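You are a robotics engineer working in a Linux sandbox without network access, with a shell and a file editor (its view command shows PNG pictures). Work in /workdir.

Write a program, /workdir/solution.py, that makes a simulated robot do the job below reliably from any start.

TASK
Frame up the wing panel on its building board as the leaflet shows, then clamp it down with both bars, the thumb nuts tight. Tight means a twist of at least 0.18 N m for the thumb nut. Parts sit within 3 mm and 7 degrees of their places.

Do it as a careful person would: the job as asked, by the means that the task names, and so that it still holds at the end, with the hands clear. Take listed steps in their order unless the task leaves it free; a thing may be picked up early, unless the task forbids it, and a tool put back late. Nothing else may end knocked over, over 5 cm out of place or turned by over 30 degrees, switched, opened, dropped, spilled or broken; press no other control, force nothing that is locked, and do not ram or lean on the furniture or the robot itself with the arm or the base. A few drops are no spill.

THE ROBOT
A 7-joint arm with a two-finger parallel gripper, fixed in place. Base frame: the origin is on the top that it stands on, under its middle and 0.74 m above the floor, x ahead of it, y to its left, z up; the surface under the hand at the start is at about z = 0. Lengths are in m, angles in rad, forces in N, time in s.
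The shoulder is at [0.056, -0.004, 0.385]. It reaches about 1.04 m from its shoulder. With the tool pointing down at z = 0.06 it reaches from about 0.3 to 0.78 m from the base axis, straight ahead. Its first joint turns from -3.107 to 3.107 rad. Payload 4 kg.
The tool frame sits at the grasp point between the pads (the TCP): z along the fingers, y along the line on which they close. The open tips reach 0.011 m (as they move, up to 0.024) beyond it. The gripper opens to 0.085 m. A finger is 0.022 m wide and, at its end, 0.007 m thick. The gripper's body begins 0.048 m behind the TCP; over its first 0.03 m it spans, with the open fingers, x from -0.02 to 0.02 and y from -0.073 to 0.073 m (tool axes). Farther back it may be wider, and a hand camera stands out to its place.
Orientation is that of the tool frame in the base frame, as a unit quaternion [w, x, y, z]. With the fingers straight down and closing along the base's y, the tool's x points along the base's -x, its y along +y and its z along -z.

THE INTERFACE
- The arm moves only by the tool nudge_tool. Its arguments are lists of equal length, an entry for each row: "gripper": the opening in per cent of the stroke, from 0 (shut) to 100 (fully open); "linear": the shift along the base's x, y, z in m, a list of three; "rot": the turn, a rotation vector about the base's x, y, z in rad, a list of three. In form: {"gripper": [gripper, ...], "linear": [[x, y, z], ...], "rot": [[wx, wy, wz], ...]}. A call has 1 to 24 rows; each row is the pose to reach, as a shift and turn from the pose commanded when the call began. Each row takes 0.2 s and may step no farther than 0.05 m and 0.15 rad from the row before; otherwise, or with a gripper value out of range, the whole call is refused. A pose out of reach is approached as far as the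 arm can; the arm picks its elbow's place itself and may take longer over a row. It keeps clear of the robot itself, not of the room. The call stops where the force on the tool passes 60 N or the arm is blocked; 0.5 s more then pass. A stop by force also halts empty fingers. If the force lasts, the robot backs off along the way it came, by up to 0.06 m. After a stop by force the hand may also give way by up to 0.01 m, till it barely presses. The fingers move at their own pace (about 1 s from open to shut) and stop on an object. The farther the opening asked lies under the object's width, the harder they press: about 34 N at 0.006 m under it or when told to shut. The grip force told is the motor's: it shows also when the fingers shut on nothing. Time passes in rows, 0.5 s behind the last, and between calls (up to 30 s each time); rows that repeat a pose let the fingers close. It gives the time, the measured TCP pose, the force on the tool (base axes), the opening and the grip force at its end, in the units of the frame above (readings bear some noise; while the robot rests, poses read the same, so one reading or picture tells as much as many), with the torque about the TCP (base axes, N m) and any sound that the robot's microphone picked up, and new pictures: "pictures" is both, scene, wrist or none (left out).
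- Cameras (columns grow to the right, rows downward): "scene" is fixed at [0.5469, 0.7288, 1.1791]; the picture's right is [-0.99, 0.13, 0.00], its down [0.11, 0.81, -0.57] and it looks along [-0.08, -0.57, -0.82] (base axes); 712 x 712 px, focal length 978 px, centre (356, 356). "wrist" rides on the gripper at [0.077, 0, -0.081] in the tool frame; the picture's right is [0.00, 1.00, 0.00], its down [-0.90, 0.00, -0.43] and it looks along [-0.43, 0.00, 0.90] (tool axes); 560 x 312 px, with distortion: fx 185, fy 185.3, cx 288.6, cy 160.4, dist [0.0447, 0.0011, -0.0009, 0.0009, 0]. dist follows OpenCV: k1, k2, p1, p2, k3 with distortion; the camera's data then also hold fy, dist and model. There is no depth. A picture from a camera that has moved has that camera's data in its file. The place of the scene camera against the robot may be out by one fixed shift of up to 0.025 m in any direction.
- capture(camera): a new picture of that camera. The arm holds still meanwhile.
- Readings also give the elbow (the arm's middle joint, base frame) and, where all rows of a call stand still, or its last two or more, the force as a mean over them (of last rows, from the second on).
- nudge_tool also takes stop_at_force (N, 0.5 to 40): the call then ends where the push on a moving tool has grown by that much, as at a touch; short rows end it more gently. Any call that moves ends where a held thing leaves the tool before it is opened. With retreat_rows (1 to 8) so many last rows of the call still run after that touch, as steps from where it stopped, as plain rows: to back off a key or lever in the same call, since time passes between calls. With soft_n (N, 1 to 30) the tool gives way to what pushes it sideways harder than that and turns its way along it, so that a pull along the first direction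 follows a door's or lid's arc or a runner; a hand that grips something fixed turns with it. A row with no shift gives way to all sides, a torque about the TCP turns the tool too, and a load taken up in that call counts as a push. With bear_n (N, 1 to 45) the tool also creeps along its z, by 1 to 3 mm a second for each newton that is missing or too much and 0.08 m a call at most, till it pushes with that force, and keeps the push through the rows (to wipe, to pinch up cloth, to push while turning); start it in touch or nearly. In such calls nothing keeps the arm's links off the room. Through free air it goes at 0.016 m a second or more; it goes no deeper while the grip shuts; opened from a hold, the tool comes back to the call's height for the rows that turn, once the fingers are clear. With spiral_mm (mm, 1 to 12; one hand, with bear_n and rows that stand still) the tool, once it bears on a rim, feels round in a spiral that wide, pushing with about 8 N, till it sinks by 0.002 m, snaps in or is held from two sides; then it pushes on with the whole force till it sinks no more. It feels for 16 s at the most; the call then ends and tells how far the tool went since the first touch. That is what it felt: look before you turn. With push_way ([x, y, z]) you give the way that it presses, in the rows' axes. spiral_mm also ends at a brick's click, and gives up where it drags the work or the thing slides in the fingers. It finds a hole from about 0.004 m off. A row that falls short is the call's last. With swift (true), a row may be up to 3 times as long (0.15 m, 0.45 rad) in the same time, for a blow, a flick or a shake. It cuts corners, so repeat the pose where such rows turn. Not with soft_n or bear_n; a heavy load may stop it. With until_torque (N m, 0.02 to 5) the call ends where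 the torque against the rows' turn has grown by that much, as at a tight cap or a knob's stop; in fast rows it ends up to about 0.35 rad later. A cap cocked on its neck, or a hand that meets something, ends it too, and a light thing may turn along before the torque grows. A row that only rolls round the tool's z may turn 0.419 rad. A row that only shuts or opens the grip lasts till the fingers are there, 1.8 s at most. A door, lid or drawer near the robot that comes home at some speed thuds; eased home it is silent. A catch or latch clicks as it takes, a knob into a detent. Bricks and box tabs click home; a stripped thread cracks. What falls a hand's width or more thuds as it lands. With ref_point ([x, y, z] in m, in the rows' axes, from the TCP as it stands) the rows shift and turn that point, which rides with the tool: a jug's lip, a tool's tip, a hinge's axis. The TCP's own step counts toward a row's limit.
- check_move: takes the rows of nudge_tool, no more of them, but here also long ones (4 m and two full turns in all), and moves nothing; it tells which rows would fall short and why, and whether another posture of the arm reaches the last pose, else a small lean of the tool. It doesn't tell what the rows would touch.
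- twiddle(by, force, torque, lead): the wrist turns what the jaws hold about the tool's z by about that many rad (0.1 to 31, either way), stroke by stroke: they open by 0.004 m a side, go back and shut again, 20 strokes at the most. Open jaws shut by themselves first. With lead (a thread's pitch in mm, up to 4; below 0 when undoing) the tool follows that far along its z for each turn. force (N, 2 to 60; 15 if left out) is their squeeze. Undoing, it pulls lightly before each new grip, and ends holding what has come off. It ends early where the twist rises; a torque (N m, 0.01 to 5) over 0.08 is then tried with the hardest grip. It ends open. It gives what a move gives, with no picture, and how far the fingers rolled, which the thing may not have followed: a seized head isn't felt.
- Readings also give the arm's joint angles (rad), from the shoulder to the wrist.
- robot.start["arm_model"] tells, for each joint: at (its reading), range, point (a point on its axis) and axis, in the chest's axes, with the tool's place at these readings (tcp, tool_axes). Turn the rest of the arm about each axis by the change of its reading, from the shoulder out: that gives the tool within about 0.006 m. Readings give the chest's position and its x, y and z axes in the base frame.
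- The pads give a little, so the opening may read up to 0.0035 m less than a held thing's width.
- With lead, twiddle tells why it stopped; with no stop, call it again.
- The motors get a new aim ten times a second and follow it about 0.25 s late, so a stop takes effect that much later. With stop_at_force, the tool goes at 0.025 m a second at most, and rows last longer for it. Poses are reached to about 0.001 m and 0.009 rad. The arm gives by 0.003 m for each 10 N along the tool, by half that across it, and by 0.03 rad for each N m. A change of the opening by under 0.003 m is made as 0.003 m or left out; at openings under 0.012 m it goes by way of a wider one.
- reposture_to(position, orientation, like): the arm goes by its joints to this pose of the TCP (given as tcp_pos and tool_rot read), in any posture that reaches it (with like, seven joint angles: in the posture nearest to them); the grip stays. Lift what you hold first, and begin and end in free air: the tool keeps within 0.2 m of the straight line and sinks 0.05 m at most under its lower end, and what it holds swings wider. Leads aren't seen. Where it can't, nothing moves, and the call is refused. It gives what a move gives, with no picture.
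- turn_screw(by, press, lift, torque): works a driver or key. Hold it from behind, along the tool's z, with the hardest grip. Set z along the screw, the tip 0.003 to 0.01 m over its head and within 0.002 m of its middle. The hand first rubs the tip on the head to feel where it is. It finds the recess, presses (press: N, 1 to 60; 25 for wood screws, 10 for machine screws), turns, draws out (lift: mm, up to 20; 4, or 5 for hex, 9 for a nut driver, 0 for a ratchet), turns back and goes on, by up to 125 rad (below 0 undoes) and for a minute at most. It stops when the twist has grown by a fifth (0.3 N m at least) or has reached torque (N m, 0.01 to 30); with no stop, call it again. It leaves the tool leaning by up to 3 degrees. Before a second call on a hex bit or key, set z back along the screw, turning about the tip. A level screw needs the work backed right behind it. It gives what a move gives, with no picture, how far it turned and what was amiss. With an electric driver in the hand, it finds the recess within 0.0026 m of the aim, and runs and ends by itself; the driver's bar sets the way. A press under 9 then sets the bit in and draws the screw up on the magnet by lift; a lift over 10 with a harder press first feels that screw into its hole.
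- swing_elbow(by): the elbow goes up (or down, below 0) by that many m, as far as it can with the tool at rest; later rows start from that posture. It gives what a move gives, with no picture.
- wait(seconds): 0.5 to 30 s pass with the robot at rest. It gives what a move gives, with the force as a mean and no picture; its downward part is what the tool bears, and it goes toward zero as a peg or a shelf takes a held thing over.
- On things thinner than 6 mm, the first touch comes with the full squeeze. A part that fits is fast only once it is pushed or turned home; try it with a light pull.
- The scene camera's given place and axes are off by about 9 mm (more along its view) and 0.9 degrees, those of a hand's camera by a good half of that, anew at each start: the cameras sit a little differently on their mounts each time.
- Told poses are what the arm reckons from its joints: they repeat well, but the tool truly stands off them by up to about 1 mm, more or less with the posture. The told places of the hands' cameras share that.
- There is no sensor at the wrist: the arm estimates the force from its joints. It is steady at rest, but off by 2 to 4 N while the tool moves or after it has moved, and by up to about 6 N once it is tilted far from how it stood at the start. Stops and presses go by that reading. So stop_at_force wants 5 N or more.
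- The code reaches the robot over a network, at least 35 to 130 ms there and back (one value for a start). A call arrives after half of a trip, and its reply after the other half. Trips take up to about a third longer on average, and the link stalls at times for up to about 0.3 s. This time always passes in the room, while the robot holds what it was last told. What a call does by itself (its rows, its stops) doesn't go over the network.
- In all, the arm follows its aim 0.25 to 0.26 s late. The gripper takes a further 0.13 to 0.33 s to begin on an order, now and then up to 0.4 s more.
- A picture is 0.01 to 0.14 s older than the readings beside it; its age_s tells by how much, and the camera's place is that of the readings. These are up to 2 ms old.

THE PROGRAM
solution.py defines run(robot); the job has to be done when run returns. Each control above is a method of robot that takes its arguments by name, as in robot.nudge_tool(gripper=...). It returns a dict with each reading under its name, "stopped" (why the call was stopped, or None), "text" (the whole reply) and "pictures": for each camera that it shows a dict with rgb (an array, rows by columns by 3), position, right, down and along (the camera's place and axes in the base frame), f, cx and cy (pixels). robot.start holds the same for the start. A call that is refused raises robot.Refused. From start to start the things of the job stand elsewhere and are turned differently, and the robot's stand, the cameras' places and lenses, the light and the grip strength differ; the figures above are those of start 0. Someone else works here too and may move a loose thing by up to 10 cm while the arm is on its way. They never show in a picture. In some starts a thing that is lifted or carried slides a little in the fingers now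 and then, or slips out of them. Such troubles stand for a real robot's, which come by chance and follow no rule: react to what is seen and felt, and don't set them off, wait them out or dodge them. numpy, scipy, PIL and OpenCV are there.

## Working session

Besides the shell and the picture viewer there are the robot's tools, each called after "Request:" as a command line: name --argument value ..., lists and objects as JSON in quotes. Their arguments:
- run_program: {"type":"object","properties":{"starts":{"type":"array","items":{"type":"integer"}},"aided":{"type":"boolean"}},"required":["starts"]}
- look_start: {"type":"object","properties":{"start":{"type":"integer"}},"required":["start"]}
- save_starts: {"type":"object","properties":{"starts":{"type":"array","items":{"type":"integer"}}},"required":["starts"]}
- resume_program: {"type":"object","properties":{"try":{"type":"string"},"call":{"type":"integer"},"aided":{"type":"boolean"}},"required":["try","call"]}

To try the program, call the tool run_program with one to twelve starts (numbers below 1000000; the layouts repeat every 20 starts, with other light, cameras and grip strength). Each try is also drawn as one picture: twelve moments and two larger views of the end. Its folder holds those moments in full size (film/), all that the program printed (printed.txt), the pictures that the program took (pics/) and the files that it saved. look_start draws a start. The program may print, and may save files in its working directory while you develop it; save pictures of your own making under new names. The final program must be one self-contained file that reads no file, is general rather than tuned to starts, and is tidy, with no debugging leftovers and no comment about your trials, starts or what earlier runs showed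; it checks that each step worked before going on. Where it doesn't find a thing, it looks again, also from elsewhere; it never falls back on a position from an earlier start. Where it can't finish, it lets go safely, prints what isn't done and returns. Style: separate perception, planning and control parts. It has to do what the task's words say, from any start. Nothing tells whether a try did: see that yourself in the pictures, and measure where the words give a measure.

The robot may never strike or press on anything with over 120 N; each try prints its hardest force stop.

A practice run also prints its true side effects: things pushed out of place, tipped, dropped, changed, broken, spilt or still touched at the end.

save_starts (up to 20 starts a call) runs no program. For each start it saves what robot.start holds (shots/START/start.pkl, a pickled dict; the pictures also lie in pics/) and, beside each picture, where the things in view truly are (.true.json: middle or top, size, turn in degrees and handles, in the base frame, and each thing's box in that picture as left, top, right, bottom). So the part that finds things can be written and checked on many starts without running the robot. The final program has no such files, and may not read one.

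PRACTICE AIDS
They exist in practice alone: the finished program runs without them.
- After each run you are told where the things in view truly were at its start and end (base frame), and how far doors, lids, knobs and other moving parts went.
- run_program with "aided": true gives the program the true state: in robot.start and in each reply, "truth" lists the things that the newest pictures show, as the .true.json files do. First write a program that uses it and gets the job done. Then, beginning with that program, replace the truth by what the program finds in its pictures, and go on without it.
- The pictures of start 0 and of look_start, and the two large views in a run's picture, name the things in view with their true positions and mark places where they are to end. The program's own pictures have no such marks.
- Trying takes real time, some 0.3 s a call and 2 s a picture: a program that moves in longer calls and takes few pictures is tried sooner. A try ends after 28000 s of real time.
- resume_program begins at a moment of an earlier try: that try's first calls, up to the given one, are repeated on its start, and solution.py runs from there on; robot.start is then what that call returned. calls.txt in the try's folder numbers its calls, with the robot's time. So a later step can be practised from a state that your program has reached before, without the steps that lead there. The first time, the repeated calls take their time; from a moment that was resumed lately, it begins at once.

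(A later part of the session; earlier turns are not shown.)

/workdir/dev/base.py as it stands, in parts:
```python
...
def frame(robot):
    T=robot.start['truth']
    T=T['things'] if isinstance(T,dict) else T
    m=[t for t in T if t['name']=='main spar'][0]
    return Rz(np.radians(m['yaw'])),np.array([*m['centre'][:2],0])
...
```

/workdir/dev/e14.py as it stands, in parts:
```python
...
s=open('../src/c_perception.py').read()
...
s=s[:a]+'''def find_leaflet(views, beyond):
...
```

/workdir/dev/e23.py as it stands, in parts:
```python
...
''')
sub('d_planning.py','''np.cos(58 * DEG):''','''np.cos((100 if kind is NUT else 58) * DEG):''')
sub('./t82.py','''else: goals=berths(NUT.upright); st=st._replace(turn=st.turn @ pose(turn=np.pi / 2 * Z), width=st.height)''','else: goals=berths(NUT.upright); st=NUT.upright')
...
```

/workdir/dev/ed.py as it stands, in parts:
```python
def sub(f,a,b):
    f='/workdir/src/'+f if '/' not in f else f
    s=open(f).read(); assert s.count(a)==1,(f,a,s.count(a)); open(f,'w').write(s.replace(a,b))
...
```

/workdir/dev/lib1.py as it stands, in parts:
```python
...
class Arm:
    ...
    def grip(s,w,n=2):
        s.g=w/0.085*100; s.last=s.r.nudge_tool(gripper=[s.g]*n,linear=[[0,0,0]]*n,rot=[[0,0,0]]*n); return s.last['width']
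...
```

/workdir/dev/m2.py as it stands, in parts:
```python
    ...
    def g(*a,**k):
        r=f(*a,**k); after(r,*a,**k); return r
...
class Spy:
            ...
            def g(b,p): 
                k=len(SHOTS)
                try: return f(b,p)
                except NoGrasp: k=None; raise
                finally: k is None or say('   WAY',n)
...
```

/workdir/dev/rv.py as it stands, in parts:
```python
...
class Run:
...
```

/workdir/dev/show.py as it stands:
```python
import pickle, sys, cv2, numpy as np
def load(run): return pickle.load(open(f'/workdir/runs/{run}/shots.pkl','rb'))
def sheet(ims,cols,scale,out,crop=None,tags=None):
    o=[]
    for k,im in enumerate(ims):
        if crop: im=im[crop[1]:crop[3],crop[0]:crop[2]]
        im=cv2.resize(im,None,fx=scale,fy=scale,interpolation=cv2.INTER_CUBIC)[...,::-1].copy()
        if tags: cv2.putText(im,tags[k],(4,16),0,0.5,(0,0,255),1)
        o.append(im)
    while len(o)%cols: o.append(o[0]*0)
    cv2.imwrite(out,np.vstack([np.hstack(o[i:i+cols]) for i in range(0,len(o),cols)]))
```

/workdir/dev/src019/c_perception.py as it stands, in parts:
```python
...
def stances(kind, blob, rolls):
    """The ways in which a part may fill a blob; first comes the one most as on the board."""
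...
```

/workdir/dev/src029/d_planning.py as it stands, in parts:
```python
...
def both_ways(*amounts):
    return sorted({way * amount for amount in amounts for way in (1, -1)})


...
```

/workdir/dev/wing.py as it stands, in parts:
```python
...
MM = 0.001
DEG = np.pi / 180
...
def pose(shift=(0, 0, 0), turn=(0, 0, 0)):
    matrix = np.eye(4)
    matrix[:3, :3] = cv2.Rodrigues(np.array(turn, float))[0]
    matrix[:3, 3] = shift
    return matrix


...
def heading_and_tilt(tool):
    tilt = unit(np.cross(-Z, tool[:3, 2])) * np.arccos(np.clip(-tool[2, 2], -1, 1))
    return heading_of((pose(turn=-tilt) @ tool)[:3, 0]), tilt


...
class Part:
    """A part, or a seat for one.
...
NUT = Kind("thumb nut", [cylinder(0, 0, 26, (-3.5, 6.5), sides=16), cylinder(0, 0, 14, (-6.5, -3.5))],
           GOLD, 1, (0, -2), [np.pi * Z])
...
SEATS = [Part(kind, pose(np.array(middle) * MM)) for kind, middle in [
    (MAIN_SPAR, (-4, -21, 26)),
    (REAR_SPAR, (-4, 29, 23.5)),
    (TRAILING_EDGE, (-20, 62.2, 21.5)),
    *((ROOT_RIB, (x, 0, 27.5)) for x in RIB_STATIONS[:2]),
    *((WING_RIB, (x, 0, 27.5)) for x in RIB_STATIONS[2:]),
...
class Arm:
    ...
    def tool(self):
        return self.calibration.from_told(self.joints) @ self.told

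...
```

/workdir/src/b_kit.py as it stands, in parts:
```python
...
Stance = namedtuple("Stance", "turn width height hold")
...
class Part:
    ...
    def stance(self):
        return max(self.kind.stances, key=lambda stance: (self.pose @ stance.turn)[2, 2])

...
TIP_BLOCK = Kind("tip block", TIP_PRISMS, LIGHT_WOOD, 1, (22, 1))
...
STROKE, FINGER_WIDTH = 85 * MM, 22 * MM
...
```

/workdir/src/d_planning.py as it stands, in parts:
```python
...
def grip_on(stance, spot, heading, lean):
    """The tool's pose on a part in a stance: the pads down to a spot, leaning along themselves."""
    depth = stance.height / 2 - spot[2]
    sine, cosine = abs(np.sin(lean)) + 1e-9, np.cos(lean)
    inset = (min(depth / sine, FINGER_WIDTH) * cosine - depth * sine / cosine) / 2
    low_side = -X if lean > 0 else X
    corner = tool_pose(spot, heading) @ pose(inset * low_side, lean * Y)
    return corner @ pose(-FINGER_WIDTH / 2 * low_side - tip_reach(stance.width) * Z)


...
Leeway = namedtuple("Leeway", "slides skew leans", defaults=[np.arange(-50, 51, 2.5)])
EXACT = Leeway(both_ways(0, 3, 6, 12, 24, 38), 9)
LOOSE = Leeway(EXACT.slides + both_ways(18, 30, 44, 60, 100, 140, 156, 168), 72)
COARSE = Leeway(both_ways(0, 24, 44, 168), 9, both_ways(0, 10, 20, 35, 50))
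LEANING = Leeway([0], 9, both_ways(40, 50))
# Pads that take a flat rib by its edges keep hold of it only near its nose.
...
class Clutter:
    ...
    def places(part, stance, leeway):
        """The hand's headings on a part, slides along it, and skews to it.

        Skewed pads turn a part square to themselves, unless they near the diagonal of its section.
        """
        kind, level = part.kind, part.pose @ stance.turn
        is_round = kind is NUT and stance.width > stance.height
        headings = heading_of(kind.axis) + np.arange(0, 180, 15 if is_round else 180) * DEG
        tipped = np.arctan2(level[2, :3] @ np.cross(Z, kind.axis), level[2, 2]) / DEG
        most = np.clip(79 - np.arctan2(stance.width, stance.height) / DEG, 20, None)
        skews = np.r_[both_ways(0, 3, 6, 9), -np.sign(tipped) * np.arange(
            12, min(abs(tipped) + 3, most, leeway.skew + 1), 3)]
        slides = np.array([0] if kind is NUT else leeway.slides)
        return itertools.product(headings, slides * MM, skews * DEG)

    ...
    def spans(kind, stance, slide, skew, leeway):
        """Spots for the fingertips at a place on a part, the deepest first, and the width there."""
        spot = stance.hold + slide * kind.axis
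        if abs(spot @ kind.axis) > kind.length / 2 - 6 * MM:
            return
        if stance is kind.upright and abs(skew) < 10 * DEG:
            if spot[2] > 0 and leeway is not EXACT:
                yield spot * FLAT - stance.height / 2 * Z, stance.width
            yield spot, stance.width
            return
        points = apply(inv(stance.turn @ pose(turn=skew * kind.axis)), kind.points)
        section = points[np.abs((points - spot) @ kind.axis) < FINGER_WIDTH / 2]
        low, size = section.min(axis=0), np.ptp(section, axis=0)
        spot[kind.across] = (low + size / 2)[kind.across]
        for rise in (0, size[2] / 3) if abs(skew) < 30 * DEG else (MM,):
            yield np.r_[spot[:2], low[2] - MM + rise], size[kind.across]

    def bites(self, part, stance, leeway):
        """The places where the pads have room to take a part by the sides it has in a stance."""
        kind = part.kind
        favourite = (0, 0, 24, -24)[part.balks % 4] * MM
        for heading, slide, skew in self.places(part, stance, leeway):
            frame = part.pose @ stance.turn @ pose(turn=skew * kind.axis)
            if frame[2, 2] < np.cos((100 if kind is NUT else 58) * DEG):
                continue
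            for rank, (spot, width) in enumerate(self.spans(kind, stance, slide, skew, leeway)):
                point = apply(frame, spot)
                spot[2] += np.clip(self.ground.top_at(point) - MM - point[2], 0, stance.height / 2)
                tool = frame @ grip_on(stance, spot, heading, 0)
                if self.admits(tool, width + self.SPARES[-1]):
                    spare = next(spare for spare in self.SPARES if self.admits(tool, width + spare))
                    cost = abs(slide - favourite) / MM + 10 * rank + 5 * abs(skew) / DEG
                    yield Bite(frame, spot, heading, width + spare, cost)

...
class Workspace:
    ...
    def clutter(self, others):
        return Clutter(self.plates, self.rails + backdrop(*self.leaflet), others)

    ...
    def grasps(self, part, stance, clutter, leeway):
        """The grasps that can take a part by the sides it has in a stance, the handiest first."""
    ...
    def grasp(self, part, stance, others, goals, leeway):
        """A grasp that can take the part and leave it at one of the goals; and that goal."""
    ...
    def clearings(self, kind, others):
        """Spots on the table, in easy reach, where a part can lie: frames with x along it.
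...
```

```bash
cd /workdir; cat dev/t82.py; sed -n '/^class Kind/,/^SEATS/p' src/b_kit.py | head -170
```

```text
from rv import *
import time
names='023_0 023_1 023_2 023_3 022_5 022_13 019_17 019_18'.split()
for n in names:
    R=Run(n.replace('_','_start')); P=[Part(K[a],p) for a,p in R.state.get('home') or next(x[3] for x in R.S if x[3])]
    O=[Part(s.kind,s.pose) for s in SEATS[:18]]
    spots=list(itertools.islice(R.space.clearings(NUT,O),4))
    def berths(st): return [s@pose(turn=(np.pi/2+yaw)*Z)@pose(st.height/2*Z)@inv(st.turn) for s in spots for yaw in np.arange(4)*np.pi/2]
    for pos in [p.middle for p in P if p.kind is NUT]+[spots[0][:3,3]+0.0065*Z]:
        q=Part(NUT,pose(pos,np.random.uniform(0,6.3)*Z)@pose(turn=np.pi*X)); print(n,pos,end=' ')
        for k in range(2):
            st=q.stance; t0=time.time()
            if st.width>st.height: goals=berths(NUT.stances[1])+berths(NUT.stances[3])
            else: goals=berths(NUT.upright); st=NUT.upright
            try: g,goal=R.space.grasp(q,st,O,goals,LOOSE if k else LEANING)
            except NoGrasp: print('none %.1fs'%(time.time()-t0),end=''); break
            t=goal@g.grip; j=R.chain.posture(R.cal.board@t); j2=R.chain.posture(R.cal.board@g.pick)
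            r=R.space.route(g.pick,raised(t,0.024),0.036,j2[-1] if j2 is not None else 0)
            print('| %.0f->%.0f'%(np.degrees(norm(heading_and_tilt(g.pick)[1])),np.degrees(norm(heading_and_tilt(t)[1]))),(g.grip[:3,3]*1000).round(),'padz %.2f'%t[2,1],None if j2 is None else np.degrees(j2[5]).round(),None if j is None else np.degrees(j[5]).round(),'z %.2f'%r[-2][2,3],all(R.space.reaches(x) for x in r),'%.1fs'%(time.time()-t0),end=' ')
            q=Part(NUT,goal)
        print()
class Kind:
    """A kind of part. Its frame is at its middle, with the axes that it has on the board.

    colour names the paint that shows it best and gives the range of its redness. along is its long
    axis. hold tells where on that axis, and how high, the fingertips take it. symmetries are the
    turns that leave it as it is.
    """

    def __init__(self, name, prisms, colour, along, hold, symmetries=()):
        self.name, self.prisms = name, prisms
        self.paint, *self.redness = colour
        self.along, self.across = along, 1 - along
        self.axis = np.eye(3)[along]
        self.symmetries = [pose()] + [pose(turn=turn) for turn in symmetries]
        self.corners = np.vstack([prism.corners for prism in prisms])
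        self.size = np.ptp(self.corners, axis=0)
        self.length, self.width, self.height = self.size[[along, 1 - along, 2]]
        self.is_long = self.length > 0.2
        self.ends = np.outer((-0.5, 0.5), self.length * self.axis)
        self.upright = Stance(pose(), self.width, self.height,
                              (hold[0] * self.axis + hold[1] * Z) * MM)
        self.stances = [self.upright]
        self.balance = np.average([prism.centroid for prism in prisms], axis=0,
                                  weights=[prism.volume for prism in prisms])
        for quarters in (1, 2, 3):
            width, height = np.roll((self.width, self.height), quarters)
            self.stances.append(Stance(pose(turn=quarters * np.pi / 2 * self.axis), width, height,
                                       self.balance * self.axis - (height / 2 + MM) * Z))
        samples = []
        for start, end, face, other_face in (edge for prism in prisms for edge in prism.edges):
            count = int(np.clip(norm(end - start) / (3 * MM), 2, 40))
            samples += [(start + (end - start) * share, unit(end - start), face, other_face)
                        for share in (np.arange(count) + 1) / (count + 1)]
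        self.points, self.tangents, self.faces, self.other_faces = np.swapaxes(samples, 0, 1)

    def rests(self):
        """The poses in which it lies steady, with its long axis level, on a top at z = 0."""
        section = (self.corners - self.balance) * (1 - self.axis)
        ring = section[ConvexHull(section[:, [self.across, 2]]).vertices]
        for start, end in zip(ring, np.roll(ring, -1, axis=0)):
            side = unit(end - start)
            if start @ side < 0 < end @ side:
                down = start - (start @ side) * side
                rest = pose(turn=np.arctan2(np.cross(Z, down) @ self.axis, -down[2]) * self.axis)
                yield raised(rest, -apply(rest, self.corners)[:, 2].min())


@dataclass(eq=False)
class Part:
    """A part, or a seat for one.

    balks counts the times in a row that the fingers failed to take it, and put_backs the times that
    it sat badly in them.
    """

    kind: Kind
    pose: np.ndarray
    balks: int = 0
    put_backs: int = 0

    @property
    def middle(self):
        return self.pose[:3, 3]

    @property
    def axis(self):
        return self.pose[:3, self.kind.along]

    @property
    def solids(self):
        return placed(self.kind.prisms, self.pose)

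    @property
    def stance(self):
        return max(self.kind.stances, key=lambda stance: (self.pose @ stance.turn)[2, 2])

    @property
    def bottom(self):
        return apply(self.pose, self.kind.corners)[:, 2].min()

    def covers(self, point):
        """Whether a point lies in the part, or over or under it."""
        level = np.r_[point[:2], self.middle[2]]
        return (np.abs(apply(inv(self.pose), level)) < self.kind.size / 2 + 5 * MM).all()


def solids_of(parts):
    return [solid for part in parts for solid in part.solids]


def spar_prisms(height):
    floor = -height / 2
    return [box((-193, 164), (-1.5, 1.5), (floor, -floor)),
            box((164, 193), (-1.5, 1.5), (floor, floor + 4)),
            box((170.5, 180.5), (-1.5, 1.5), (floor + 4, floor + 11))]


def strip_prisms(*section):
    return [Prism(0, -177, 177, section)]


LIGHT_WOOD, DARK_WOOD = ("warm", 0.1, 0.54), ("warm", 0.54, 0.73)
RED, GOLD, GREEN = ("warm", 0.73, 1.2), ("warm", 0.0, 0.54), ("green", -np.inf, np.inf)
HALF_TURNS = np.pi * np.eye(3)
RIB_PRISMS = [Prism(0, -1.5, 1.5, [
    (-51, -9.5), (51, -9.5), (51, -2), (34, 2.5), (19, 5.8), (3, 8.5), (-11, 9.5), (-21, 9.5),
    (-30, 8.6), (-38, 6.8), (-45, 4.3), (-51, 1)])]
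TIP_PRISMS = [Prism(2, -5, 5, [
    (-18.5, 56), (-18.5, -56), (-2.3, -53.9), (9.5, -44.4), (16.4, -29.2), (18.6, -7.8),
    (17.6, 18.3), (11.5, 38.6), (-0.1, 50.9)])]

MAIN_SPAR = Kind("main spar", spar_prisms(16), DARK_WOOD, 0, (0, -6))
REAR_SPAR = Kind("rear spar", spar_prisms(11), LIGHT_WOOD, 0, (0, -4.5))
TRAILING_EDGE = Kind("trailing edge", strip_prisms((-11, -3.5), (11, -3.5), (11, -2), (-11, 3.5)),
                     LIGHT_WOOD, 0, (0, -6.5))
LEADING_EDGE = Kind("leading edge", strip_prisms((3, -5.25), (3, 5.25), (0, 4.5), (-2.3, 2),
                                                 (-3, -0.5), (-3, -5.25)), LIGHT_WOOD, 0, (4, -6))
STRINGER = Kind("top stringer", [box((-177, 177), (-2.5, 2.5), (-3.5, 3.5))], RED, 0, (4, -5.5),
                HALF_TURNS)
ROOT_RIB = Kind("root rib", RIB_PRISMS, DARK_WOOD, 1, (4, -1.5))
WING_RIB = Kind("wing rib", RIB_PRISMS, LIGHT_WOOD, 1, (4, -3))
TIP_BLOCK = Kind("tip block", TIP_PRISMS, LIGHT_WOOD, 1, (22, 1))
SPARS, RIBS = (MAIN_SPAR, REAR_SPAR), (ROOT_RIB, WING_RIB)
BAR = Kind("bar", [box((-7, 7), (-86, 86), (-4, 4))], GREEN, 1, (0, -2), HALF_TURNS)
NUT = Kind("thumb nut", [cylinder(0, 0, 26, (-3.5, 6.5), sides=16), cylinder(0, 0, 14, (-6.5, -3.5))],
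           GOLD, 1, (0, -2), [np.pi * Z])

RIB_STATIONS = np.arange(-187, 156, 38)
POST_STATIONS = (-130, 98)
PIN_Y, STUD_Y, STUD_TOP, COLLAR_WIDTH, COMB_TOP = -69, 85, 57, 12, 23

# The leaflet's steps, in their order: what goes in, and where its middle ends.
SEATS = [Part(kind, pose(np.array(middle) * MM)) for kind, middle in [
```

```bash
cd /workdir; cat src/e_control.py src/f_lookout.py src/h_run.py; cat dev/d6.py
```

```text
# ======================================================================================
# Control
# ======================================================================================

class FellShort(Setback):
    """The arm did not get to its aim."""


class Arm:
    """Moves the hand through poses in the board frame."""

    ROW_SHIFT, ROW_TURN, CALL_ROWS = 0.04, 0.11, 18

    def __init__(self, robot):
        self.robot, self.reading = robot, robot.start
        self.chain = Chain(robot.start)
        self.calibration, self.space = Calibration(self.chain, pose()), None
        self.aim, self.opening = self.told, STROKE

    @property
    def told(self):
        turn = Rotation.from_quat(np.roll(self.reading["tool_rot"], -1))
        return pose(self.reading["tcp_pos"], turn.as_rotvec())

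    @property
    def joints(self):
        return np.array(self.reading["joint angles"])

    @property
    def tool(self):
        return self.calibration.from_told(self.joints) @ self.told

    @property
    def width(self):
        return self.reading["width"]

    @property
    def is_holding(self):
        return self.width > 0.3 * MM and self.reading["grasp_force"] >= 3

    def capture(self, camera):
        return self.robot.capture(camera=camera)["pictures"][camera]

    def shoot(self):
        return Shot(self.capture("wrist"), self.told, self.joints, self.width)

    def _take(self, reading, aim=None):
        """Takes in the reply to a move; gives False if the move was stopped."""
        self.reading, stopped = reading, reading["stopped"]
        self.aim = self.told if stopped or aim is None else aim
        if stopped and "left the tool" in stopped:
            raise Setback("the part slipped out of the fingers")
        return not stopped

    def _nudge(self, aims, **guards):
        reading = self.robot.nudge_tool(
            gripper=[100 * self.opening / STROKE] * len(aims),
            linear=[(aim[:3, 3] - self.aim[:3, 3]).tolist() for aim in aims],
            rot=[turn_of(aim @ inv(self.aim)).tolist() for aim in aims], **guards)
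        return self._take(reading, aims[-1])

    def follow(self, poses, step=ROW_SHIFT, settle=0, **guards):
        """Goes through the poses; gives False if one of the guards ended the move."""
        to_told = inv(self.calibration.from_told(self.joints))
        aims, last = [], self.aim
        for goal in (to_told @ tool for tool in poses):
            shift, turn = goal[:3, 3] - last[:3, 3], turn_of(goal @ inv(last))
            count = int(np.ceil(max(norm(shift) / step, norm(turn) / self.ROW_TURN) - 0.002))
            aims += [moved_to(pose(turn=share * turn) @ last, last[:3, 3] + share * shift)
                     for share in np.arange(1, count + 1) / count]
            last = aims[-1] if aims else last
        aims += [last] * settle
        for first in range(0, len(aims), self.CALL_ROWS):
            if not self._nudge(aims[first:first + self.CALL_ROWS], **guards):
                if guards:
                    return False
                raise Setback(f"the arm was stopped: {self.reading['stopped']}")
            lag = twist_of(inv(self.aim) @ self.told)
            if norm(lag[:3]) > 0.012 or norm(lag[3:]) > 0.07:
                self.aim = self.told
                raise FellShort("the arm fell short of its aim")
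        return True

    def rise_to(self, height, step=0.02):
        self.follow([raised(self.tool, max(height - self.tool[2, 3], 0))], step=step)

    def travel(self, goal, load=None):
        """Goes to a pose by way of the free air over the table."""
        def route():
            return self.space.route(self.tool, goal, self.opening, self.joints[-1], load)

        try:
            self.follow(route(), settle=1)
        except FellShort:
            self.go_to_hub()
            self.follow(route(), settle=1)

    def go_to_hub(self):
        """Rises, and goes by the joints to a pose high over the board with the elbow up."""
        with contextlib.suppress(FellShort):
            self.rise_to(0.3)
        goal = self.calibration.board @ self.space.hub(0.3)
        self._take(self.robot.reposture_to(
            position=goal[:3, 3].tolist(), like=self.chain.posture(goal).tolist(),
            orientation=np.roll(Rotation.from_matrix(goal[:3, :3]).as_quat(), 1).tolist()), goal)

    def straighten(self):
        """Undoes a flipped wrist, and lifts an elbow that has sunk to one side."""
        if abs(self.joints[4]) > 2 and self.joints[5] < -0.5:
            self.go_to_hub()
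        if abs(self.joints[2]) > 0.5:
            self._take(self.robot.swing_elbow(by=0.3), self.aim)

    def settle_at(self, goal):
        """Goes straight to a pose nearby and takes out what the readings show to be amiss."""
        for attempt in range(4):
            self.follow([goal], step=0.02, settle=1)
            shift = self.calibration.board[:3, :3] @ (goal - self.tool)[:3, 3]
            turn = turn_of(goal @ inv(self.tool))
            if np.abs(shift).max() < 0.6 * MM and np.abs(turn).max() < 0.005:
                return
            self.aim = self.told

    def touch(self, goal, force=9):
        """Creeps to a pose, or until it meets something; gives how far it stays off."""
        self.follow([goal], step=3 * MM, stop_at_force=force)
        return norm((self.tool - goal)[:3, 3])

    def set_opening(self, opening):
        self.opening = float(np.clip(opening, 0, STROKE))
        self._nudge([self.aim] * 2)

    def bottom_out(self, depth):
        """Goes on down by some depth, and leans lightly on what the fingertips meet."""
        if not self.follow([raised(self.tool, -depth)], step=3 * MM, stop_at_force=6):
            self.follow([raised(self.tool, -3 * MM)], settle=1)

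    def twiddle(self, **settings):
        """Turns what is between the fingers; gives how far, and whether that met the torque."""
        self._take(self.robot.twiddle(**settings))
        self.opening = round(self.width, 3)
        return self.reading["fingers rolled"], "torque" in (self.reading["stopped"] or "")

class Lookout:
    """Takes the camera round, and keeps track of where the parts are."""

    # Looks at the empty board: where along it, the camera's side, and its tilt to that side.
    BOARD_LOOKS = [(-0.1, 180, 0), (0.03, 180, -22), (0.03, 180, 22), (0.1, 135, 0), (0.1, 90, 0),
                   (0, 90, 20), (-0.1, 90, 0), (-0.1, 45, 0), (-0.03, 0, 22), (-0.03, 0, -15),
                   (0.1, 0, 0)]
    # Looks at the table all round the board: where, and the camera's side.
    TABLE_LOOKS = [(0.24, 0.05, 90), (0.33, 0.05, 90), (0.36, -0.03, 0), (0.44, 0.05, 90),
                   (0.44, 0.21, 90), (0.39, 0.32, 0), (0.33, 0.33, 90), (0.32, 0.21, 90),
                   (0.19, 0.21, 90), (0.05, 0.21, 90), (-0.09, 0.21, 90), (-0.22, 0.2, 90),
                   (-0.34, 0.18, 90), (-0.34, 0.05, 90), (-0.24, 0.05, 90)]
    NEAR_SIDE_LOOKS = [(x, -0.08, 90) for x in (-0.5, -0.3, -0.1, 0.1, 0.3, 0.5)]
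    TABLE_AREA, SEARCH_AREA = ((0.04, 0.14), (0.52, 0.3)), ((0, 0.07), (0.68, 0.37))
    # The room left to the leaflet until it has been seen: the line of its foot, and its end.
    LEAFLET_ROOM = 0.28, 0.27
    CONVINCING = 0.65

    def __init__(self, arm):
        self.arm, self.plan = arm, Plan()
        self.parts, self.table_views, self.latest_views = [], [], []

    def view(self):
        return View(self.arm.shoot(), self.arm.calibration)

    def others(self, part):
        return [other for other in self.parts if other is not part]

    def shots_of(self, looks):
        """A shot for each target, heading, tilt and distance that the arm can get to."""
        for target, heading, tilt, distance in looks:
            goal = self.arm.space.viewpoint(np.array(target), heading, np.array(tilt), distance)
            if goal is not None:
                self.arm.straighten()
                with contextlib.suppress(Setback):
                    self.arm.travel(goal)
                yield self.arm.shoot()

    def views_of(self, looks):
        return [View(shot, self.arm.calibration) for shot in self.shots_of(looks)]

    @staticmethod
    def looks_down(spots, turn=0, distance=0.21):
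        return [((x, y, 0), (side + turn) * DEG, 0 * Z, distance) for x, y, side in spots]

    def board_looks(self):
        return [((x, 0.01, 0), side * DEG, tilt * DEG * direction((side + 90) * DEG), 0.2)
                for x, side, tilt in self.BOARD_LOOKS]

    def nook_looks(self):
        """Looks at the table beyond the leaflet's end."""
        foot, end = self.arm.space.leaflet
        return [(end + x, foot + 0.08, side) for x, side in ((0.09, 90), (0.1, 0), (0.2, 45))]

    def find_board(self):
        """The board's rough pose in the base frame, from either camera."""
        arm, start, yaws = self.arm, self.arm.tool, np.arange(0, 360, 4) * DEG
        for rise, turn in ((0, 0), (0.08, 45), (0.12, -45)):
            with contextlib.suppress(Setback):
                arm.follow([raised(start, rise) @ pose(turn=turn * DEG * Z)])
            for picture in map(arm.capture, ("scene", "wrist")):
                if seen := self.plan.search(picture, told_camera(picture), (0.35, 0), 0.45, yaws):
                    board = told_camera(picture) @ inv(seen.camera)
                    return pose((*board[:2, 3], 0), heading_of(board[:3, 0]) * Z)
        raise Trouble("the building board was not found")

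    def calibrate(self):
        """Finds the board and the camera's true place; gives the shots that were taken."""
        arm, calibration = self.arm, self.arm.calibration
        calibration.board = self.find_board()
        arm.space = Workspace(arm.chain, calibration.board, self.LEAFLET_ROOM)
        shots, sightings = [], []
        for shot in self.shots_of([((0, 0, 0), 90 * DEG, 0 * Z, 0.33), *self.board_looks()]):
            shots.append(shot)
            sightings += self.sight_board(shot, 0.03 if sightings else 0.09)
            if sightings:
                calibration.fit(sightings)
                arm.space = Workspace(arm.chain, calibration.board, self.LEAFLET_ROOM)
        if len(sightings) < 6:
            raise Trouble("the building board was not seen well enough")
        for shot in self.shots_of(self.looks_down(self.TABLE_LOOKS)):
            shots.append(shot)
            sightings += self.sight_board(shot, 0.015)
        misses = calibration.fit(sightings)
        calibration.fit([pair for pair, miss in zip(sightings, misses) if miss < 3 * MM])
        calibration.white = self.plan.paper_colour(sightings)
        return shots

    def sight_board(self, shot, radius):
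        seen = self.plan.search(shot.picture, self.arm.calibration.camera(shot), (0, 0), radius,
                                np.array([-4, 0, 4]) * DEG, (-0.01, 0, 0.01))
        return [(shot, seen)] if seen else []

    def survey(self):
        """Finds the board, the leaflet and the parts."""
        arm = self.arm
        views = self.table_views = [View(shot, arm.calibration) for shot in self.calibrate()]
        leaflet = find_leaflet(views, self.LEAFLET_ROOM[0] - 0.03) or self.LEAFLET_ROOM
        arm.space = Workspace(arm.chain, arm.calibration.board, leaflet)
        self.parts = list(filter(self.is_on_table, find_kit(views, *self.TABLE_AREA)))
        if len(self.parts) < len(SEATS):
            views += self.views_of(self.looks_down(self.nook_looks()))
            self.parts = list(filter(self.is_on_table, find_kit(views, *self.TABLE_AREA)))
        for part in self.parts:
            part.pose = rest_fit(part, best_views(part, views, 9), self.others(part), 2 * MM).part.pose
        arm.space.plates, arm.space.rails = racks_under(self.parts)

    def sightings(self, lost, known):
        """What looks like a lost part, other than the known ones: near its last place, then all over."""
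        views, near = list(self.latest_views), lost.middle
        for radius in (0.05, 0.13):
            spots = [near + radius * direction(angle * DEG) for angle in (0, 90, 180, 270)]
            views += self.views_of(self.looks_down((x, y, 90) for x, y, _ in spots))
            yield from find_strays(lost, views, known, near[:2], (0.34, 0.26))
        for turn, distance in ((0, 0.21), (45, 0.26)):
            spots = self.nook_looks() + self.TABLE_LOOKS + self.NEAR_SIDE_LOOKS
            views += self.views_of(self.looks_down(spots, turn, distance))
            yield from find_strays(lost, views, known, *self.SEARCH_AREA)

    def search(self, lost, known):
        """Finds a part like a lost one that is not among the known ones."""
        for sighting in filter(self.is_on_table, self.sightings(lost, known)):
            if found := self.confirm(sighting, known):
                return found
        raise Trouble(f"no {lost.kind.name} was found")

    def confirm(self, guess, others, views=()):
        """Looks closely at where a part is thought to be; gives it as it is there, or None."""
        self.latest_views = [*views, *self.inspect(guess)]
        fit = refit(guess, self.latest_views, others, self.arm.space.clutter(others).ground)
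        return fit.part if worth_of(fit) > self.CONVINCING and is_possible(fit.part, others) else None

    def is_on_table(self, part):
        return self.arm.space.is_on_table(part.middle)

    def inspect(self, part):
        """Views of a part from both sides, at both ends if it is long."""
        kind = part.kind
        along = unit(part.axis * FLAT)
        along *= np.sign(along @ self.arm.tool[:3, 0]) or 1
        reach = kind.length / 2 - 0.02
        looks = [(reach, 1), (reach, -1), (-reach, -1), (-reach, 1)] if reach > 0.1 else [(0, 1), (0, -1)]
        return self.views_of((part.middle + shift * along + side * 0.09 * np.cross(Z, along),
                              heading_of(along), 0 * Z, 0.17) for shift, side in looks)

    def locate(self, part):
        """Finds out where a part is now, by looking where it should be, and then further afield.

        A part that the fingers keep missing is looked for afresh in any case.
        """
        others = self.others(part)
        found = self.confirm(part, others, [self.view()])
        part.pose = (found if found and part.balks % 3 < 2 else self.search(part, others)).pose

    def clearings(self, part):
        """A few bare spots on the table where a part can be laid, as frames with x along it."""
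        half_size = part.kind.length / 2 + 15 * MM, 35 * MM
        for looks in ([], self.NEAR_SIDE_LOOKS):
            self.table_views += self.views_of(self.looks_down(looks))
            spots = self.arm.space.clearings(part.kind, self.others(part))
            bare = (spot for spot in spots if is_bare(self.table_views, spot, half_size))
            if found := list(itertools.islice(bare, 4)):
                return found
        raise Trouble(f"there is no room to lay the {part.kind.name} down")


def run(robot):
    builder = Builder(robot)
    try:
        builder.build()
    except (Trouble, robot.Refused) as trouble:
        print(f"Stopped: {trouble}.")
        with contextlib.suppress(Trouble, robot.Refused):
            builder.let_go()
    undone = [seat.kind.name for seat in SEATS if seat not in builder.seated]
    print(f"Not done: {', '.join(undone)}." if undone else "The panel is framed up and clamped down.")
RESUME=None
NUM=int(re.search(r'start(\d+)',os.getcwd()).group(1)); RUN=int(re.search(r'(\d+)_start',os.getcwd()).group(1))
def flips(B,kinds):
    a=B.arm; L=B.lookout
    for k,kind in enumerate(kinds):
        STATE['tag']=k; say(k,kind.name,'call',STATE.get('n'),'t',a.reading['time_s'])
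        try:
            part=[p for p in L.parts if p.kind is kind and p not in B.seated.values()][0]; B.seated[k]=part; home=part.pose
            tumbler=len(kinds)==1; done=0
            for attempt in range(14 if tumbler else 8):
                try:
                    if part.stance is kind.upright:
                        say('   UPRIGHT')
                        if done and not tumbler: break
                        roll=(55 if (k+done)%2 else -55)*DEG
                        grip,goal=B.pick(part,kind.upright,B.berths(part,kind.upright,roll,0.02),LOOSE); done+=1
                        a.travel(goal@grip,Part(kind,inv(grip))); B.withdraw(kind.width+0.02); part.pose=moved_to(goal,np.r_[goal[:2,3],0.005])
                    else: B.rearrange(part)
                except Setback: B.let_go()
                L.locate(part)
            say('   END',part.stance is kind.upright)
            if part.stance is kind.upright and not tumbler:
                with B.holding(part,[home@t for t in kind.symmetries]) as tool: B.lower(tool,itertools.cycle(B.PROBES),0.0035,0.001)
                L.locate(part); say('   HOME',tw(inv(home)@part.pose))
        except (Trouble,a.robot.Refused) as e:
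            say(''.join(traceback.format_tb(e.__traceback__)[-3:]),'GAVEUP',repr(e)); print('GAVE UP',STATE['tag'],repr(e)); B.withdraw(0.04)
def sabotage(B,p):
    rng=np.random.default_rng(RUN*1000+NUM); f=Arm.travel; done=set()
    def travel(a,goal,load=None):
        if load is not None and STATE['tag'] not in done:
            done.add(STATE['tag'])
            if rng.random()<p[load.kind.name]:
                route=a.space.route(a.tool,goal,a.opening,a.joints[-1],load)
                k=int(rng.choice([2,3,3,3,3,4,4,5])); k=min(k,len(route)-1); say('   SABOTAGE',k,'of',len(route),route[k][:3,3]*1000)
                a.follow(route[:k]); a.opening=load.kind.width+0.012; a._nudge([a.aim]*2); raise Setback('sabotage')
        f(a,goal,load)
    Arm.travel=travel
def measure(B):
    a=B.arm
    for seat in SEATS[-2:]:
        tool=seat.pose@grip_on(NUT.upright,0*Z,heading_of(seat.middle-a.space.shoulder),0)
        a.opening=0.036; a.travel(raised(tool,0.024)); a.settle_at(tool); a.set_opening(0)
        for ang in (0,0.01,0.02,0.03,0.05,0.08,0.12,0.2):
            a.follow([tool@pose(turn=ang*Z)],settle=3)
            say('   NUT cmd %.0f told %.1f torque %.0f'%(ang/DEG,turn_of(inv(tool)@a.tool)[2]/DEG,a.reading['torque'][2]*1000))
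        B.withdraw(0.036)
def full(B,first):
    for seat in SEATS[first:]:
        try: B.install(seat)
        except (Trouble,B.arm.robot.Refused) as e:
            say(''.join(traceback.format_tb(e.__traceback__)[-3:]),'GAVEUP',repr(e)); print('GAVE UP',STATE['tag'],repr(e)); dump(B,'statefail%d.pkl'%STATE['tag'])
            if STATE['tag']<3: return
            B.withdraw(0.04)
    say('20 review'); STATE['tag']=20
    wrap(None,'rest_fit',lambda r,g,*x: say('   review',g.kind.name,'%.2f %d'%(r.support,r.matches),tw(inv(g.pose)@r.part.pose),vs(g)))
    B.review(); print('seated',len(B.seated))
def DEV(B,first):
    t0=time.time(); f=Arm._take
    def guard(*a):
        if time.time()-t0>3000: raise RuntimeError('wall clock')
        return f(*a)
    Arm._take=guard
    if NUM<20: flips(B,{1:[LEADING_EDGE],2:[STRINGER],3:[REAR_SPAR],7:[LEADING_EDGE],17:[MAIN_SPAR],6:[REAR_SPAR],5:[STRINGER]}[NUM])
    elif NUM<40: full(B,first); measure(B)
    else:
        sabotage(B,{'main spar':.4,'rear spar':.4,'trailing edge':.5,'root rib':.25,'wing rib':.15,'leading edge':.5,'top stringer':.5,'tip block':.35,'bar':.2,'thumb nut':.25}); full(B,first)
```

```bash
cd /workdir/dev; cat > t83.py <<'EOF'
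from rv import *
R=Run('023_start0'); O=[Part(s.kind,s.pose) for s in SEATS[:18]]
spots=list(itertools.islice(R.space.clearings(NUT,O),4))
cl=R.space.clutter(O)
def berths(st): return [s@pose(turn=(np.pi/2+yaw)*Z)@pose(st.height/2*Z)@inv(st.turn) for s in spots for yaw in np.arange(4)*np.pi/2]
print('upright',NUT.upright.width,NUT.upright.height,NUT.upright.hold)
for k in (1,3):
  for g0 in berths(NUT.stances[k])[:4]:
    q=Part(NUT,g0); b=list(cl.bites(q,NUT.upright,LOOSE)); gs=list(R.space.grasps(q,NUT.upright,cl,LOOSE))
    print(k,g0[:3,3],'axis z',g0[:3,2],len(b),[(round(np.degrees(x.heading)),(x.spot*1000).round(),round(x.cost)) for x in b][:5],len(gs))
    try: g,goal=R.space.grasp(q,NUT.upright,O,berths(NUT.upright),LOOSE); print('   ok',np.degrees(norm(heading_and_tilt(g.pick)[1])),np.degrees(norm(heading_and_tilt(goal@g.grip)[1])),g.grip[:3,3]*1000)
    except NoGrasp: print('   none')
EOF
python t83.py
```

```text
upright 0.025500417290483992 0.013000000000000001 [ 0.  0. -0.]
1 [0.44 0.18 0.01] axis z [0.47 0.88 0.  ] 8 [(180, array([ 0.,  0., -2.]), 30), (180, array([ 0.,  0., -2.]), 45), (180, array([-0.,  0., -9.]), 60), (180, array([-0.,  0., -3.]), 70), (180, array([-0.,  0., -9.]), 75)] 17
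   ok 30.4999999999399 47.49999999993558 [ 8.38 -0.   15.4 ]
1 [0.44 0.18 0.01] axis z [-0.88  0.47  0.  ] 6 [(180, array([-0.,  0., -9.]), 60), (180, array([-0.,  0., -3.]), 70), (180, array([-0.,  0., -9.]), 75), (180, array([-0.,  0., -3.]), 85), (180, array([-0.,  0., -9.]), 90)] 95
   ok 40.49999999993764 37.4999999999384 [ 8.27 -0.   16.77]
1 [0.44 0.18 0.01] axis z [-0.47 -0.88  0.  ] 8 [(180, array([ 0.,  0., -2.]), 30), (180, array([ 0.,  0., -2.]), 45), (180, array([-0.,  0., -9.]), 60), (180, array([-0.,  0., -3.]), 70), (180, array([-0.,  0., -9.]), 75)] 21
   ok 29.99999999994002 44.999999999936364 [ 8.57  0.   21.41]
1 [0.44 0.18 0.01] axis z [ 0.88 -0.47  0.  ] 8 [(180, array([ 0.,  0., -2.]), 30), (180, array([ 0.,  0., -2.]), 45), (180, array([-0.,  0., -9.]), 60), (180, array([-0.,  0., -3.]), 70), (180, array([-0.,  0., -9.]), 75)] 154
   ok 53.99999999993326 29.999999999939998 [ 7.22  0.   24.  ]
3 [0.44 0.18 0.01] axis z [-0.47 -0.88 -0.  ] 8 [(180, array([ 0.,  0., -2.]), 45), (180, array([ 0.,  0., -2.]), 30), (180, array([ 0.,  0., -9.]), 60), (180, array([ 0.,  0., -3.]), 70), (180, array([ 0.,  0., -9.]), 75)] 21
   ok 29.99999999994003 44.999999999936364 [-8.57 -0.   21.41]
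3 [0.44 0.18 0.01] axis z [ 0.88 -0.47 -0.  ] 8 [(180, array([ 0.,  0., -2.]), 45), (180, array([ 0.,  0., -2.]), 30), (180, array([ 0.,  0., -9.]), 60), (180, array([ 0.,  0., -3.]), 70), (180, array([ 0.,  0., -9.]), 75)] 154
   ok 53.99999999993329 29.999999999939998 [-7.22 -0.   24.  ]
3 [0.44 0.18 0.01] axis z [ 0.47  0.88 -0.  ] 8 [(180, array([ 0.,  0., -2.]), 45), (180, array([ 0.,  0., -2.]), 30), (180, array([ 0.,  0., -9.]), 60), (180, array([ 0.,  0., -3.]), 70), (180, array([ 0.,  0., -9.]), 75)] 17
   ok 30.499999999939917 47.49999999993558 [-8.38  0.   15.4 ]
3 [0.44 0.18 0.01] axis z [-0.88  0.47 -0.  ] 6 [(180, array([ 0.,  0., -9.]), 60), (180, array([ 0.,  0., -3.]), 70), (180, array([ 0.,  0., -9.]), 75), (180, array([ 0.,  0., -3.]), 85), (180, array([ 0.,  0., -9.]), 90)] 95
   ok 40.49999999993765 37.49999999993841 [-8.27  0.   16.77]
```

```bash
cd /workdir/dev; cat > e24.py <<'EOF'
from ed import *
sub('d_planning.py','''        slides = np.array([0] if kind is NUT else leeway.slides)
        return itertools.product(headings, slides * MM, skews * DEG)''','''        slides = np.array([0] if kind is NUT else leeway.slides)
        return itertools.product(headings, slides * MM, [0] if is_round else skews * DEG)''')
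sub('d_planning.py','''                tool = frame @ grip_on(stance, spot, heading, 0)
                if self.admits''','''                tool = min((frame @ grip_on(stance, spot, heading, lean * DEG)
                            for lean in ((0,) if frame[2, 2] > 0.5 else (45, -45))),
                           key=lambda tool: tool[2, 2])
                if self.admits''')
EOF
cat ed.py; python e24.py; bash build.sh; python t83.py; python t82.py
```

```text
def sub(f,a,b):
    f='/workdir/src/'+f if '/' not in f else f
    s=open(f).read(); assert s.count(a)==1,(f,a,s.count(a)); open(f,'w').write(s.replace(a,b))
def between(f,a,b,new):
    f='/workdir/src/'+f if '/' not in f else f
    s=open(f).read(); i=s.index(a); j=s.index(b,i) if b else len(s); open(f,'w').write(s[:i]+new+s[j:])
upright 0.025500417290483992 0.013000000000000001 [ 0.  0. -0.]
1 [0.44 0.18 0.01] axis z [0.47 0.88 0.  ] 0 [] 0
   none
1 [0.44 0.18 0.01] axis z [-0.88  0.47  0.  ] 0 [] 0
   none
1 [0.44 0.18 0.01] axis z [-0.47 -0.88  0.  ] 0 [] 0
   none
1 [0.44 0.18 0.01] axis z [ 0.88 -0.47  0.  ] 0 [] 0
   none
3 [0.44 0.18 0.01] axis z [-0.47 -0.88 -0.  ] 0 [] 0
   none
3 [0.44 0.18 0.01] axis z [ 0.88 -0.47 -0.  ] 0 [] 0
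   none
3 [0.44 0.18 0.01] axis z [ 0.47  0.88 -0.  ] 0 [] 0
   none
3 [0.44 0.18 0.01] axis z [-0.88  0.47 -0.  ] 0 [] 0
   none
023_0 [0.34 0.18 0.01] none 0.9s
023_0 [0.28 0.39 0.01] none 0.0s
023_0 [0.44 0.18 0.01] none 1.0s
023_1 [0.25 0.31 0.01] none 0.2s
023_1 [0.26 0.26 0.01] none 0.7s
023_1 [0.44 0.18 0.01] | 40->50 [ -9.   0. -18.] padz -0.00 59.0 49.0 z 0.10 True 0.2s none 0.0s
023_2 [0.41 0.01 0.01] | 40->50 [ -9.   0. -18.] padz -0.00 51.0 49.0 z 0.10 True 0.1s none 0.0s
023_2 [0.15 0.11 0.01] none 0.0s
023_2 [-0.12 -0.17  0.01] | 40->50 [ -9.   0. -18.] padz -0.00 61.0 49.0 z 0.10 True 0.2s none 0.0s
023_3 [0.27 0.31 0.01] | 40->50 [  9.  -0. -19.] padz -0.00 49.0 49.0 z 0.10 True 0.1s none 0.0s
023_3 [0.45 0.15 0.01] | 40->50 [ -9.   0. -18.] padz -0.00 90.0 49.0 z 0.10 True 0.0s none 0.0s
023_3 [-0.26 -0.06  0.01] | 40->50 [  9.  -0. -18.] padz -0.00 90.0 49.0 z 0.10 True 0.1s none 0.0s
022_5 [0.41 0.01 0.01] | 40->50 [  9.  -0. -18.] padz -0.00 34.0 49.0 z 0.10 True 0.2s none 0.0s
022_5 [0.4  0.19 0.01] | 40->50 [  9.  -0. -18.] padz -0.00 59.0 49.0 z 0.10 True 0.1s none 0.0s
022_5 [0.16 0.22 0.01] none 0.9s
022_13 [0.43 0.03 0.01] | 40->50 [  9.  -0. -18.] padz -0.00 69.0 49.0 z 0.10 True 0.1s none 0.0s
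022_13 [ 0.37 -0.06  0.01] none 0.7s
022_13 [-0.3  -0.06  0.01] | 40->50 [  9.  -0. -18.] padz -0.00 87.0 49.0 z 0.10 True 0.1s none 0.0s
019_17 [0.33 0.3  0.01] none 0.2s
019_17 [ 0.44 -0.01  0.01] none 0.4s
019_17 [ 0.05 -0.13  0.01] none 0.9s
019_18 [0.46 0.04 0.01] | 40->50 [  9.  -0. -18.] padz -0.00 33.0 49.0 z 0.10 True 0.3s none 0.0s
019_18 [0.26 0.33 0.01] none 0.2s
019_18 [0.44 0.18 0.01] none 1.0s
```

```bash
cd /workdir; grep -n "Stance" src/*.py; grep -n -B2 -A12 "^class Stance\|^Stance" src/b_kit.py
```

```text
src/b_kit.py:7:Stance = namedtuple("Stance", "turn width height hold")
src/b_kit.py:29:        self.upright = Stance(pose(), self.width, self.height,
src/b_kit.py:36:            self.stances.append(Stance(pose(turn=quarters * np.pi / 2 * self.axis), width, height,
5-
6-# A way for a part to rest: turn takes its frame to one with z up, in which the rest is given.
7:Stance = namedtuple("Stance", "turn width height hold")
8-
9-
10-class Kind:
11-    """A kind of part. Its frame is at its middle, with the axes that it has on the board.
12-
13-    colour names the paint that shows it best and gives the range of its redness. along is its long
14-    axis. hold tells where on that axis, and how high, the fingertips take it. symmetries are the
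15-    turns that leave it as it is.
16-    """
17-
18-    def __init__(self, name, prisms, colour, along, hold, symmetries=()):
19-        self.name, self.prisms = name, prisms
```

```bash
cd /workdir/dev; cat > e25.py <<'EOF'
from ed import *
sub('b_kit.py','"turn width height hold"','"turn length width height hold"')
sub('b_kit.py','Stance(pose(), self.width, self.height,','Stance(pose(), self.length, self.width, self.height,')
sub('b_kit.py','''            self.stances.append(Stance(pose(turn=quarters * np.pi / 2 * self.axis), width, height,
                                       self.balance * self.axis - (height / 2 + MM) * Z))''','''            self.stances.append(Stance(pose(turn=quarters * np.pi / 2 * self.axis), self.length, width,
                                       height, self.balance * self.axis - (height / 2 + MM) * Z))''')
sub('d_planning.py','''    inset = (min(depth / sine, FINGER_WIDTH) * cosine - depth * sine / cosine) / 2
''','''    inset = max((min(depth / sine, FINGER_WIDTH) * cosine - depth * sine / cosine) / 2,
                FINGER_WIDTH * cosine - stance.length / 2)
''')
sub('d_planning.py','''            if spot[2] > 0 and leeway is not EXACT:''','''            if kind in (TIP_BLOCK, NUT) and leeway is not EXACT:''')
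sub('d_planning.py','''LEANING = Leeway([0], 9, both_ways(40, 50))''','''LEANING = Leeway([0], 9, both_ways(40, 45, 50))''')
EOF
python e25.py; bash build.sh; python t83.py; python t82.py
```

```text
upright 0.025500417290483992 0.013000000000000001 [ 0.  0. -0.]
1 [0.44 0.18 0.01] axis z [0.47 0.88 0.  ] 2 [(180, array([ 0.,  0., -7.]), 0), (180, array([ 0.,  0., -2.]), 10)] 0
   none
1 [0.44 0.18 0.01] axis z [-0.88  0.47  0.  ] 2 [(180, array([ 0.,  0., -7.]), 0), (180, array([ 0.,  0., -2.]), 10)] 7
   ok 39.999999999937785 49.999999999934744 [12.45 -0.   17.14]
1 [0.44 0.18 0.01] axis z [-0.47 -0.88  0.  ] 2 [(180, array([ 0.,  0., -7.]), 0), (180, array([ 0.,  0., -2.]), 10)] 0
   none
1 [0.44 0.18 0.01] axis z [ 0.88 -0.47  0.  ] 2 [(180, array([ 0.,  0., -7.]), 0), (180, array([ 0.,  0., -2.]), 10)] 18
   ok 54.999999999932875 34.99999999993899 [ 9.84  0.   19.2 ]
3 [0.44 0.18 0.01] axis z [-0.47 -0.88 -0.  ] 2 [(180, array([ 0.,  0., -7.]), 0), (180, array([ 0.,  0., -2.]), 10)] 0
   none
3 [0.44 0.18 0.01] axis z [ 0.88 -0.47 -0.  ] 2 [(180, array([ 0.,  0., -7.]), 0), (180, array([ 0.,  0., -2.]), 10)] 18
   ok 54.999999999932875 34.99999999993899 [-9.84 -0.   19.2 ]
3 [0.44 0.18 0.01] axis z [ 0.47  0.88 -0.  ] 2 [(180, array([ 0.,  0., -7.]), 0), (180, array([ 0.,  0., -2.]), 10)] 0
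   none
3 [0.44 0.18 0.01] axis z [-0.88  0.47 -0.  ] 2 [(180, array([ 0.,  0., -7.]), 0), (180, array([ 0.,  0., -2.]), 10)] 7
   ok 39.9999999999378 49.999999999934744 [-12.45   0.    17.14]
023_0 [0.34 0.18 0.01] | 40->50 [ 11.  -0. -18.] padz -0.00 -11.0 49.0 z 0.10 True 0.4s | 40->50 [12. -0. 17.] padz 0.00 40.0 48.0 z 0.10 True 0.1s 
023_0 [0.28 0.39 0.01] none 0.0s
023_0 [0.44 0.18 0.01] | 40->50 [-11.   0. -18.] padz -0.00 -26.0 49.0 z 0.10 True 0.5s | 40->50 [-12.   0.  17.] padz 0.00 40.0 48.0 z 0.10 True 0.1s 
023_1 [0.25 0.31 0.01] none 0.5s
023_1 [0.26 0.26 0.01] none 0.9s
023_1 [0.44 0.18 0.01] | 40->50 [ 11.  -0. -18.] padz -0.00 51.0 49.0 z 0.10 True 0.2s | 40->50 [12. -0. 17.] padz 0.00 41.0 48.0 z 0.10 True 0.1s 
023_2 [0.41 0.01 0.01] | 40->50 [-11.   0. -18.] padz -0.00 44.0 49.0 z 0.10 True 0.1s none 0.2s
023_2 [0.15 0.11 0.01] none 0.0s
023_2 [-0.12 -0.17  0.01] | 40->50 [ 11.  -0. -18.] padz -0.00 90.0 49.0 z 0.10 True 0.1s none 0.2s
023_3 [0.27 0.31 0.01] | 40->50 [ 11.  -0. -19.] padz -0.00 49.0 49.0 z 0.10 True 0.1s none 0.0s
023_3 [0.45 0.15 0.01] | 40->50 [ 11.  -0. -18.] padz -0.00 42.0 49.0 z 0.10 True 0.3s none 0.0s
023_3 [-0.26 -0.06  0.01] | 40->50 [-11.   0. -18.] padz -0.00 81.0 49.0 z 0.10 True 0.2s none 0.0s
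022_5 [0.41 0.01 0.01] | 40->50 [ 11.  -0. -18.] padz -0.00 57.0 49.0 z 0.10 True 0.1s | 52->37 [10.  0. 19.] padz 0.00 51.0 37.0 z 0.10 True 0.1s 
022_5 [0.4  0.19 0.01] none 1.3s
022_5 [0.16 0.22 0.01] | 40->50 [-11.   0. -18.] padz -0.00 54.0 49.0 z 0.10 True 0.2s | 52->37 [-10.  -0.  19.] padz 0.00 51.0 37.0 z 0.10 True 0.1s 
022_13 [0.43 0.03 0.01] | 40->50 [ 11.  -0. -18.] padz -0.00 71.0 49.0 z 0.10 True 0.1s | 55->35 [10.  0. 19.] padz 0.00 54.0 35.0 z 0.10 True 0.1s 
022_13 [ 0.37 -0.06  0.01] | 40->50 [-11.   0. -18.] padz -0.00 53.0 49.0 z 0.10 True 0.1s | 52->37 [-10.  -0.  19.] padz 0.00 51.0 87.0 z 0.10 True 0.1s 
022_13 [-0.3  -0.06  0.01] | 40->50 [ 11.  -0. -18.] padz -0.00 41.0 49.0 z 0.10 True 0.2s | 55->35 [10.  0. 19.] padz 0.00 54.0 35.0 z 0.10 True 0.1s 
019_17 [0.33 0.3  0.01] none 0.3s
019_17 [ 0.44 -0.01  0.01] | 50->40 [-12.  -0. -16.] padz 0.00 -10.0 40.0 z 0.10 True 0.2s none 0.0s
019_17 [ 0.05 -0.13  0.01] | 40->50 [-11.   0. -18.] padz -0.00 -41.0 49.0 z 0.10 True 0.5s none 0.0s
019_18 [0.46 0.04 0.01] | 40->50 [ 11.  -0. -18.] padz -0.00 71.0 49.0 z 0.10 True 0.1s | 40->50 [12. -0. 17.] padz 0.00 40.0 48.0 z 0.10 True 0.1s 
019_18 [0.26 0.33 0.01] none 0.2s
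019_18 [0.44 0.18 0.01] | 40->50 [-11.   0. -18.] padz -0.00 77.0 49.0 z 0.10 True 0.1s | 40->50 [-12.   0.  17.] padz 0.00 40.0 48.0 z 0.10 True 0.1s 
```

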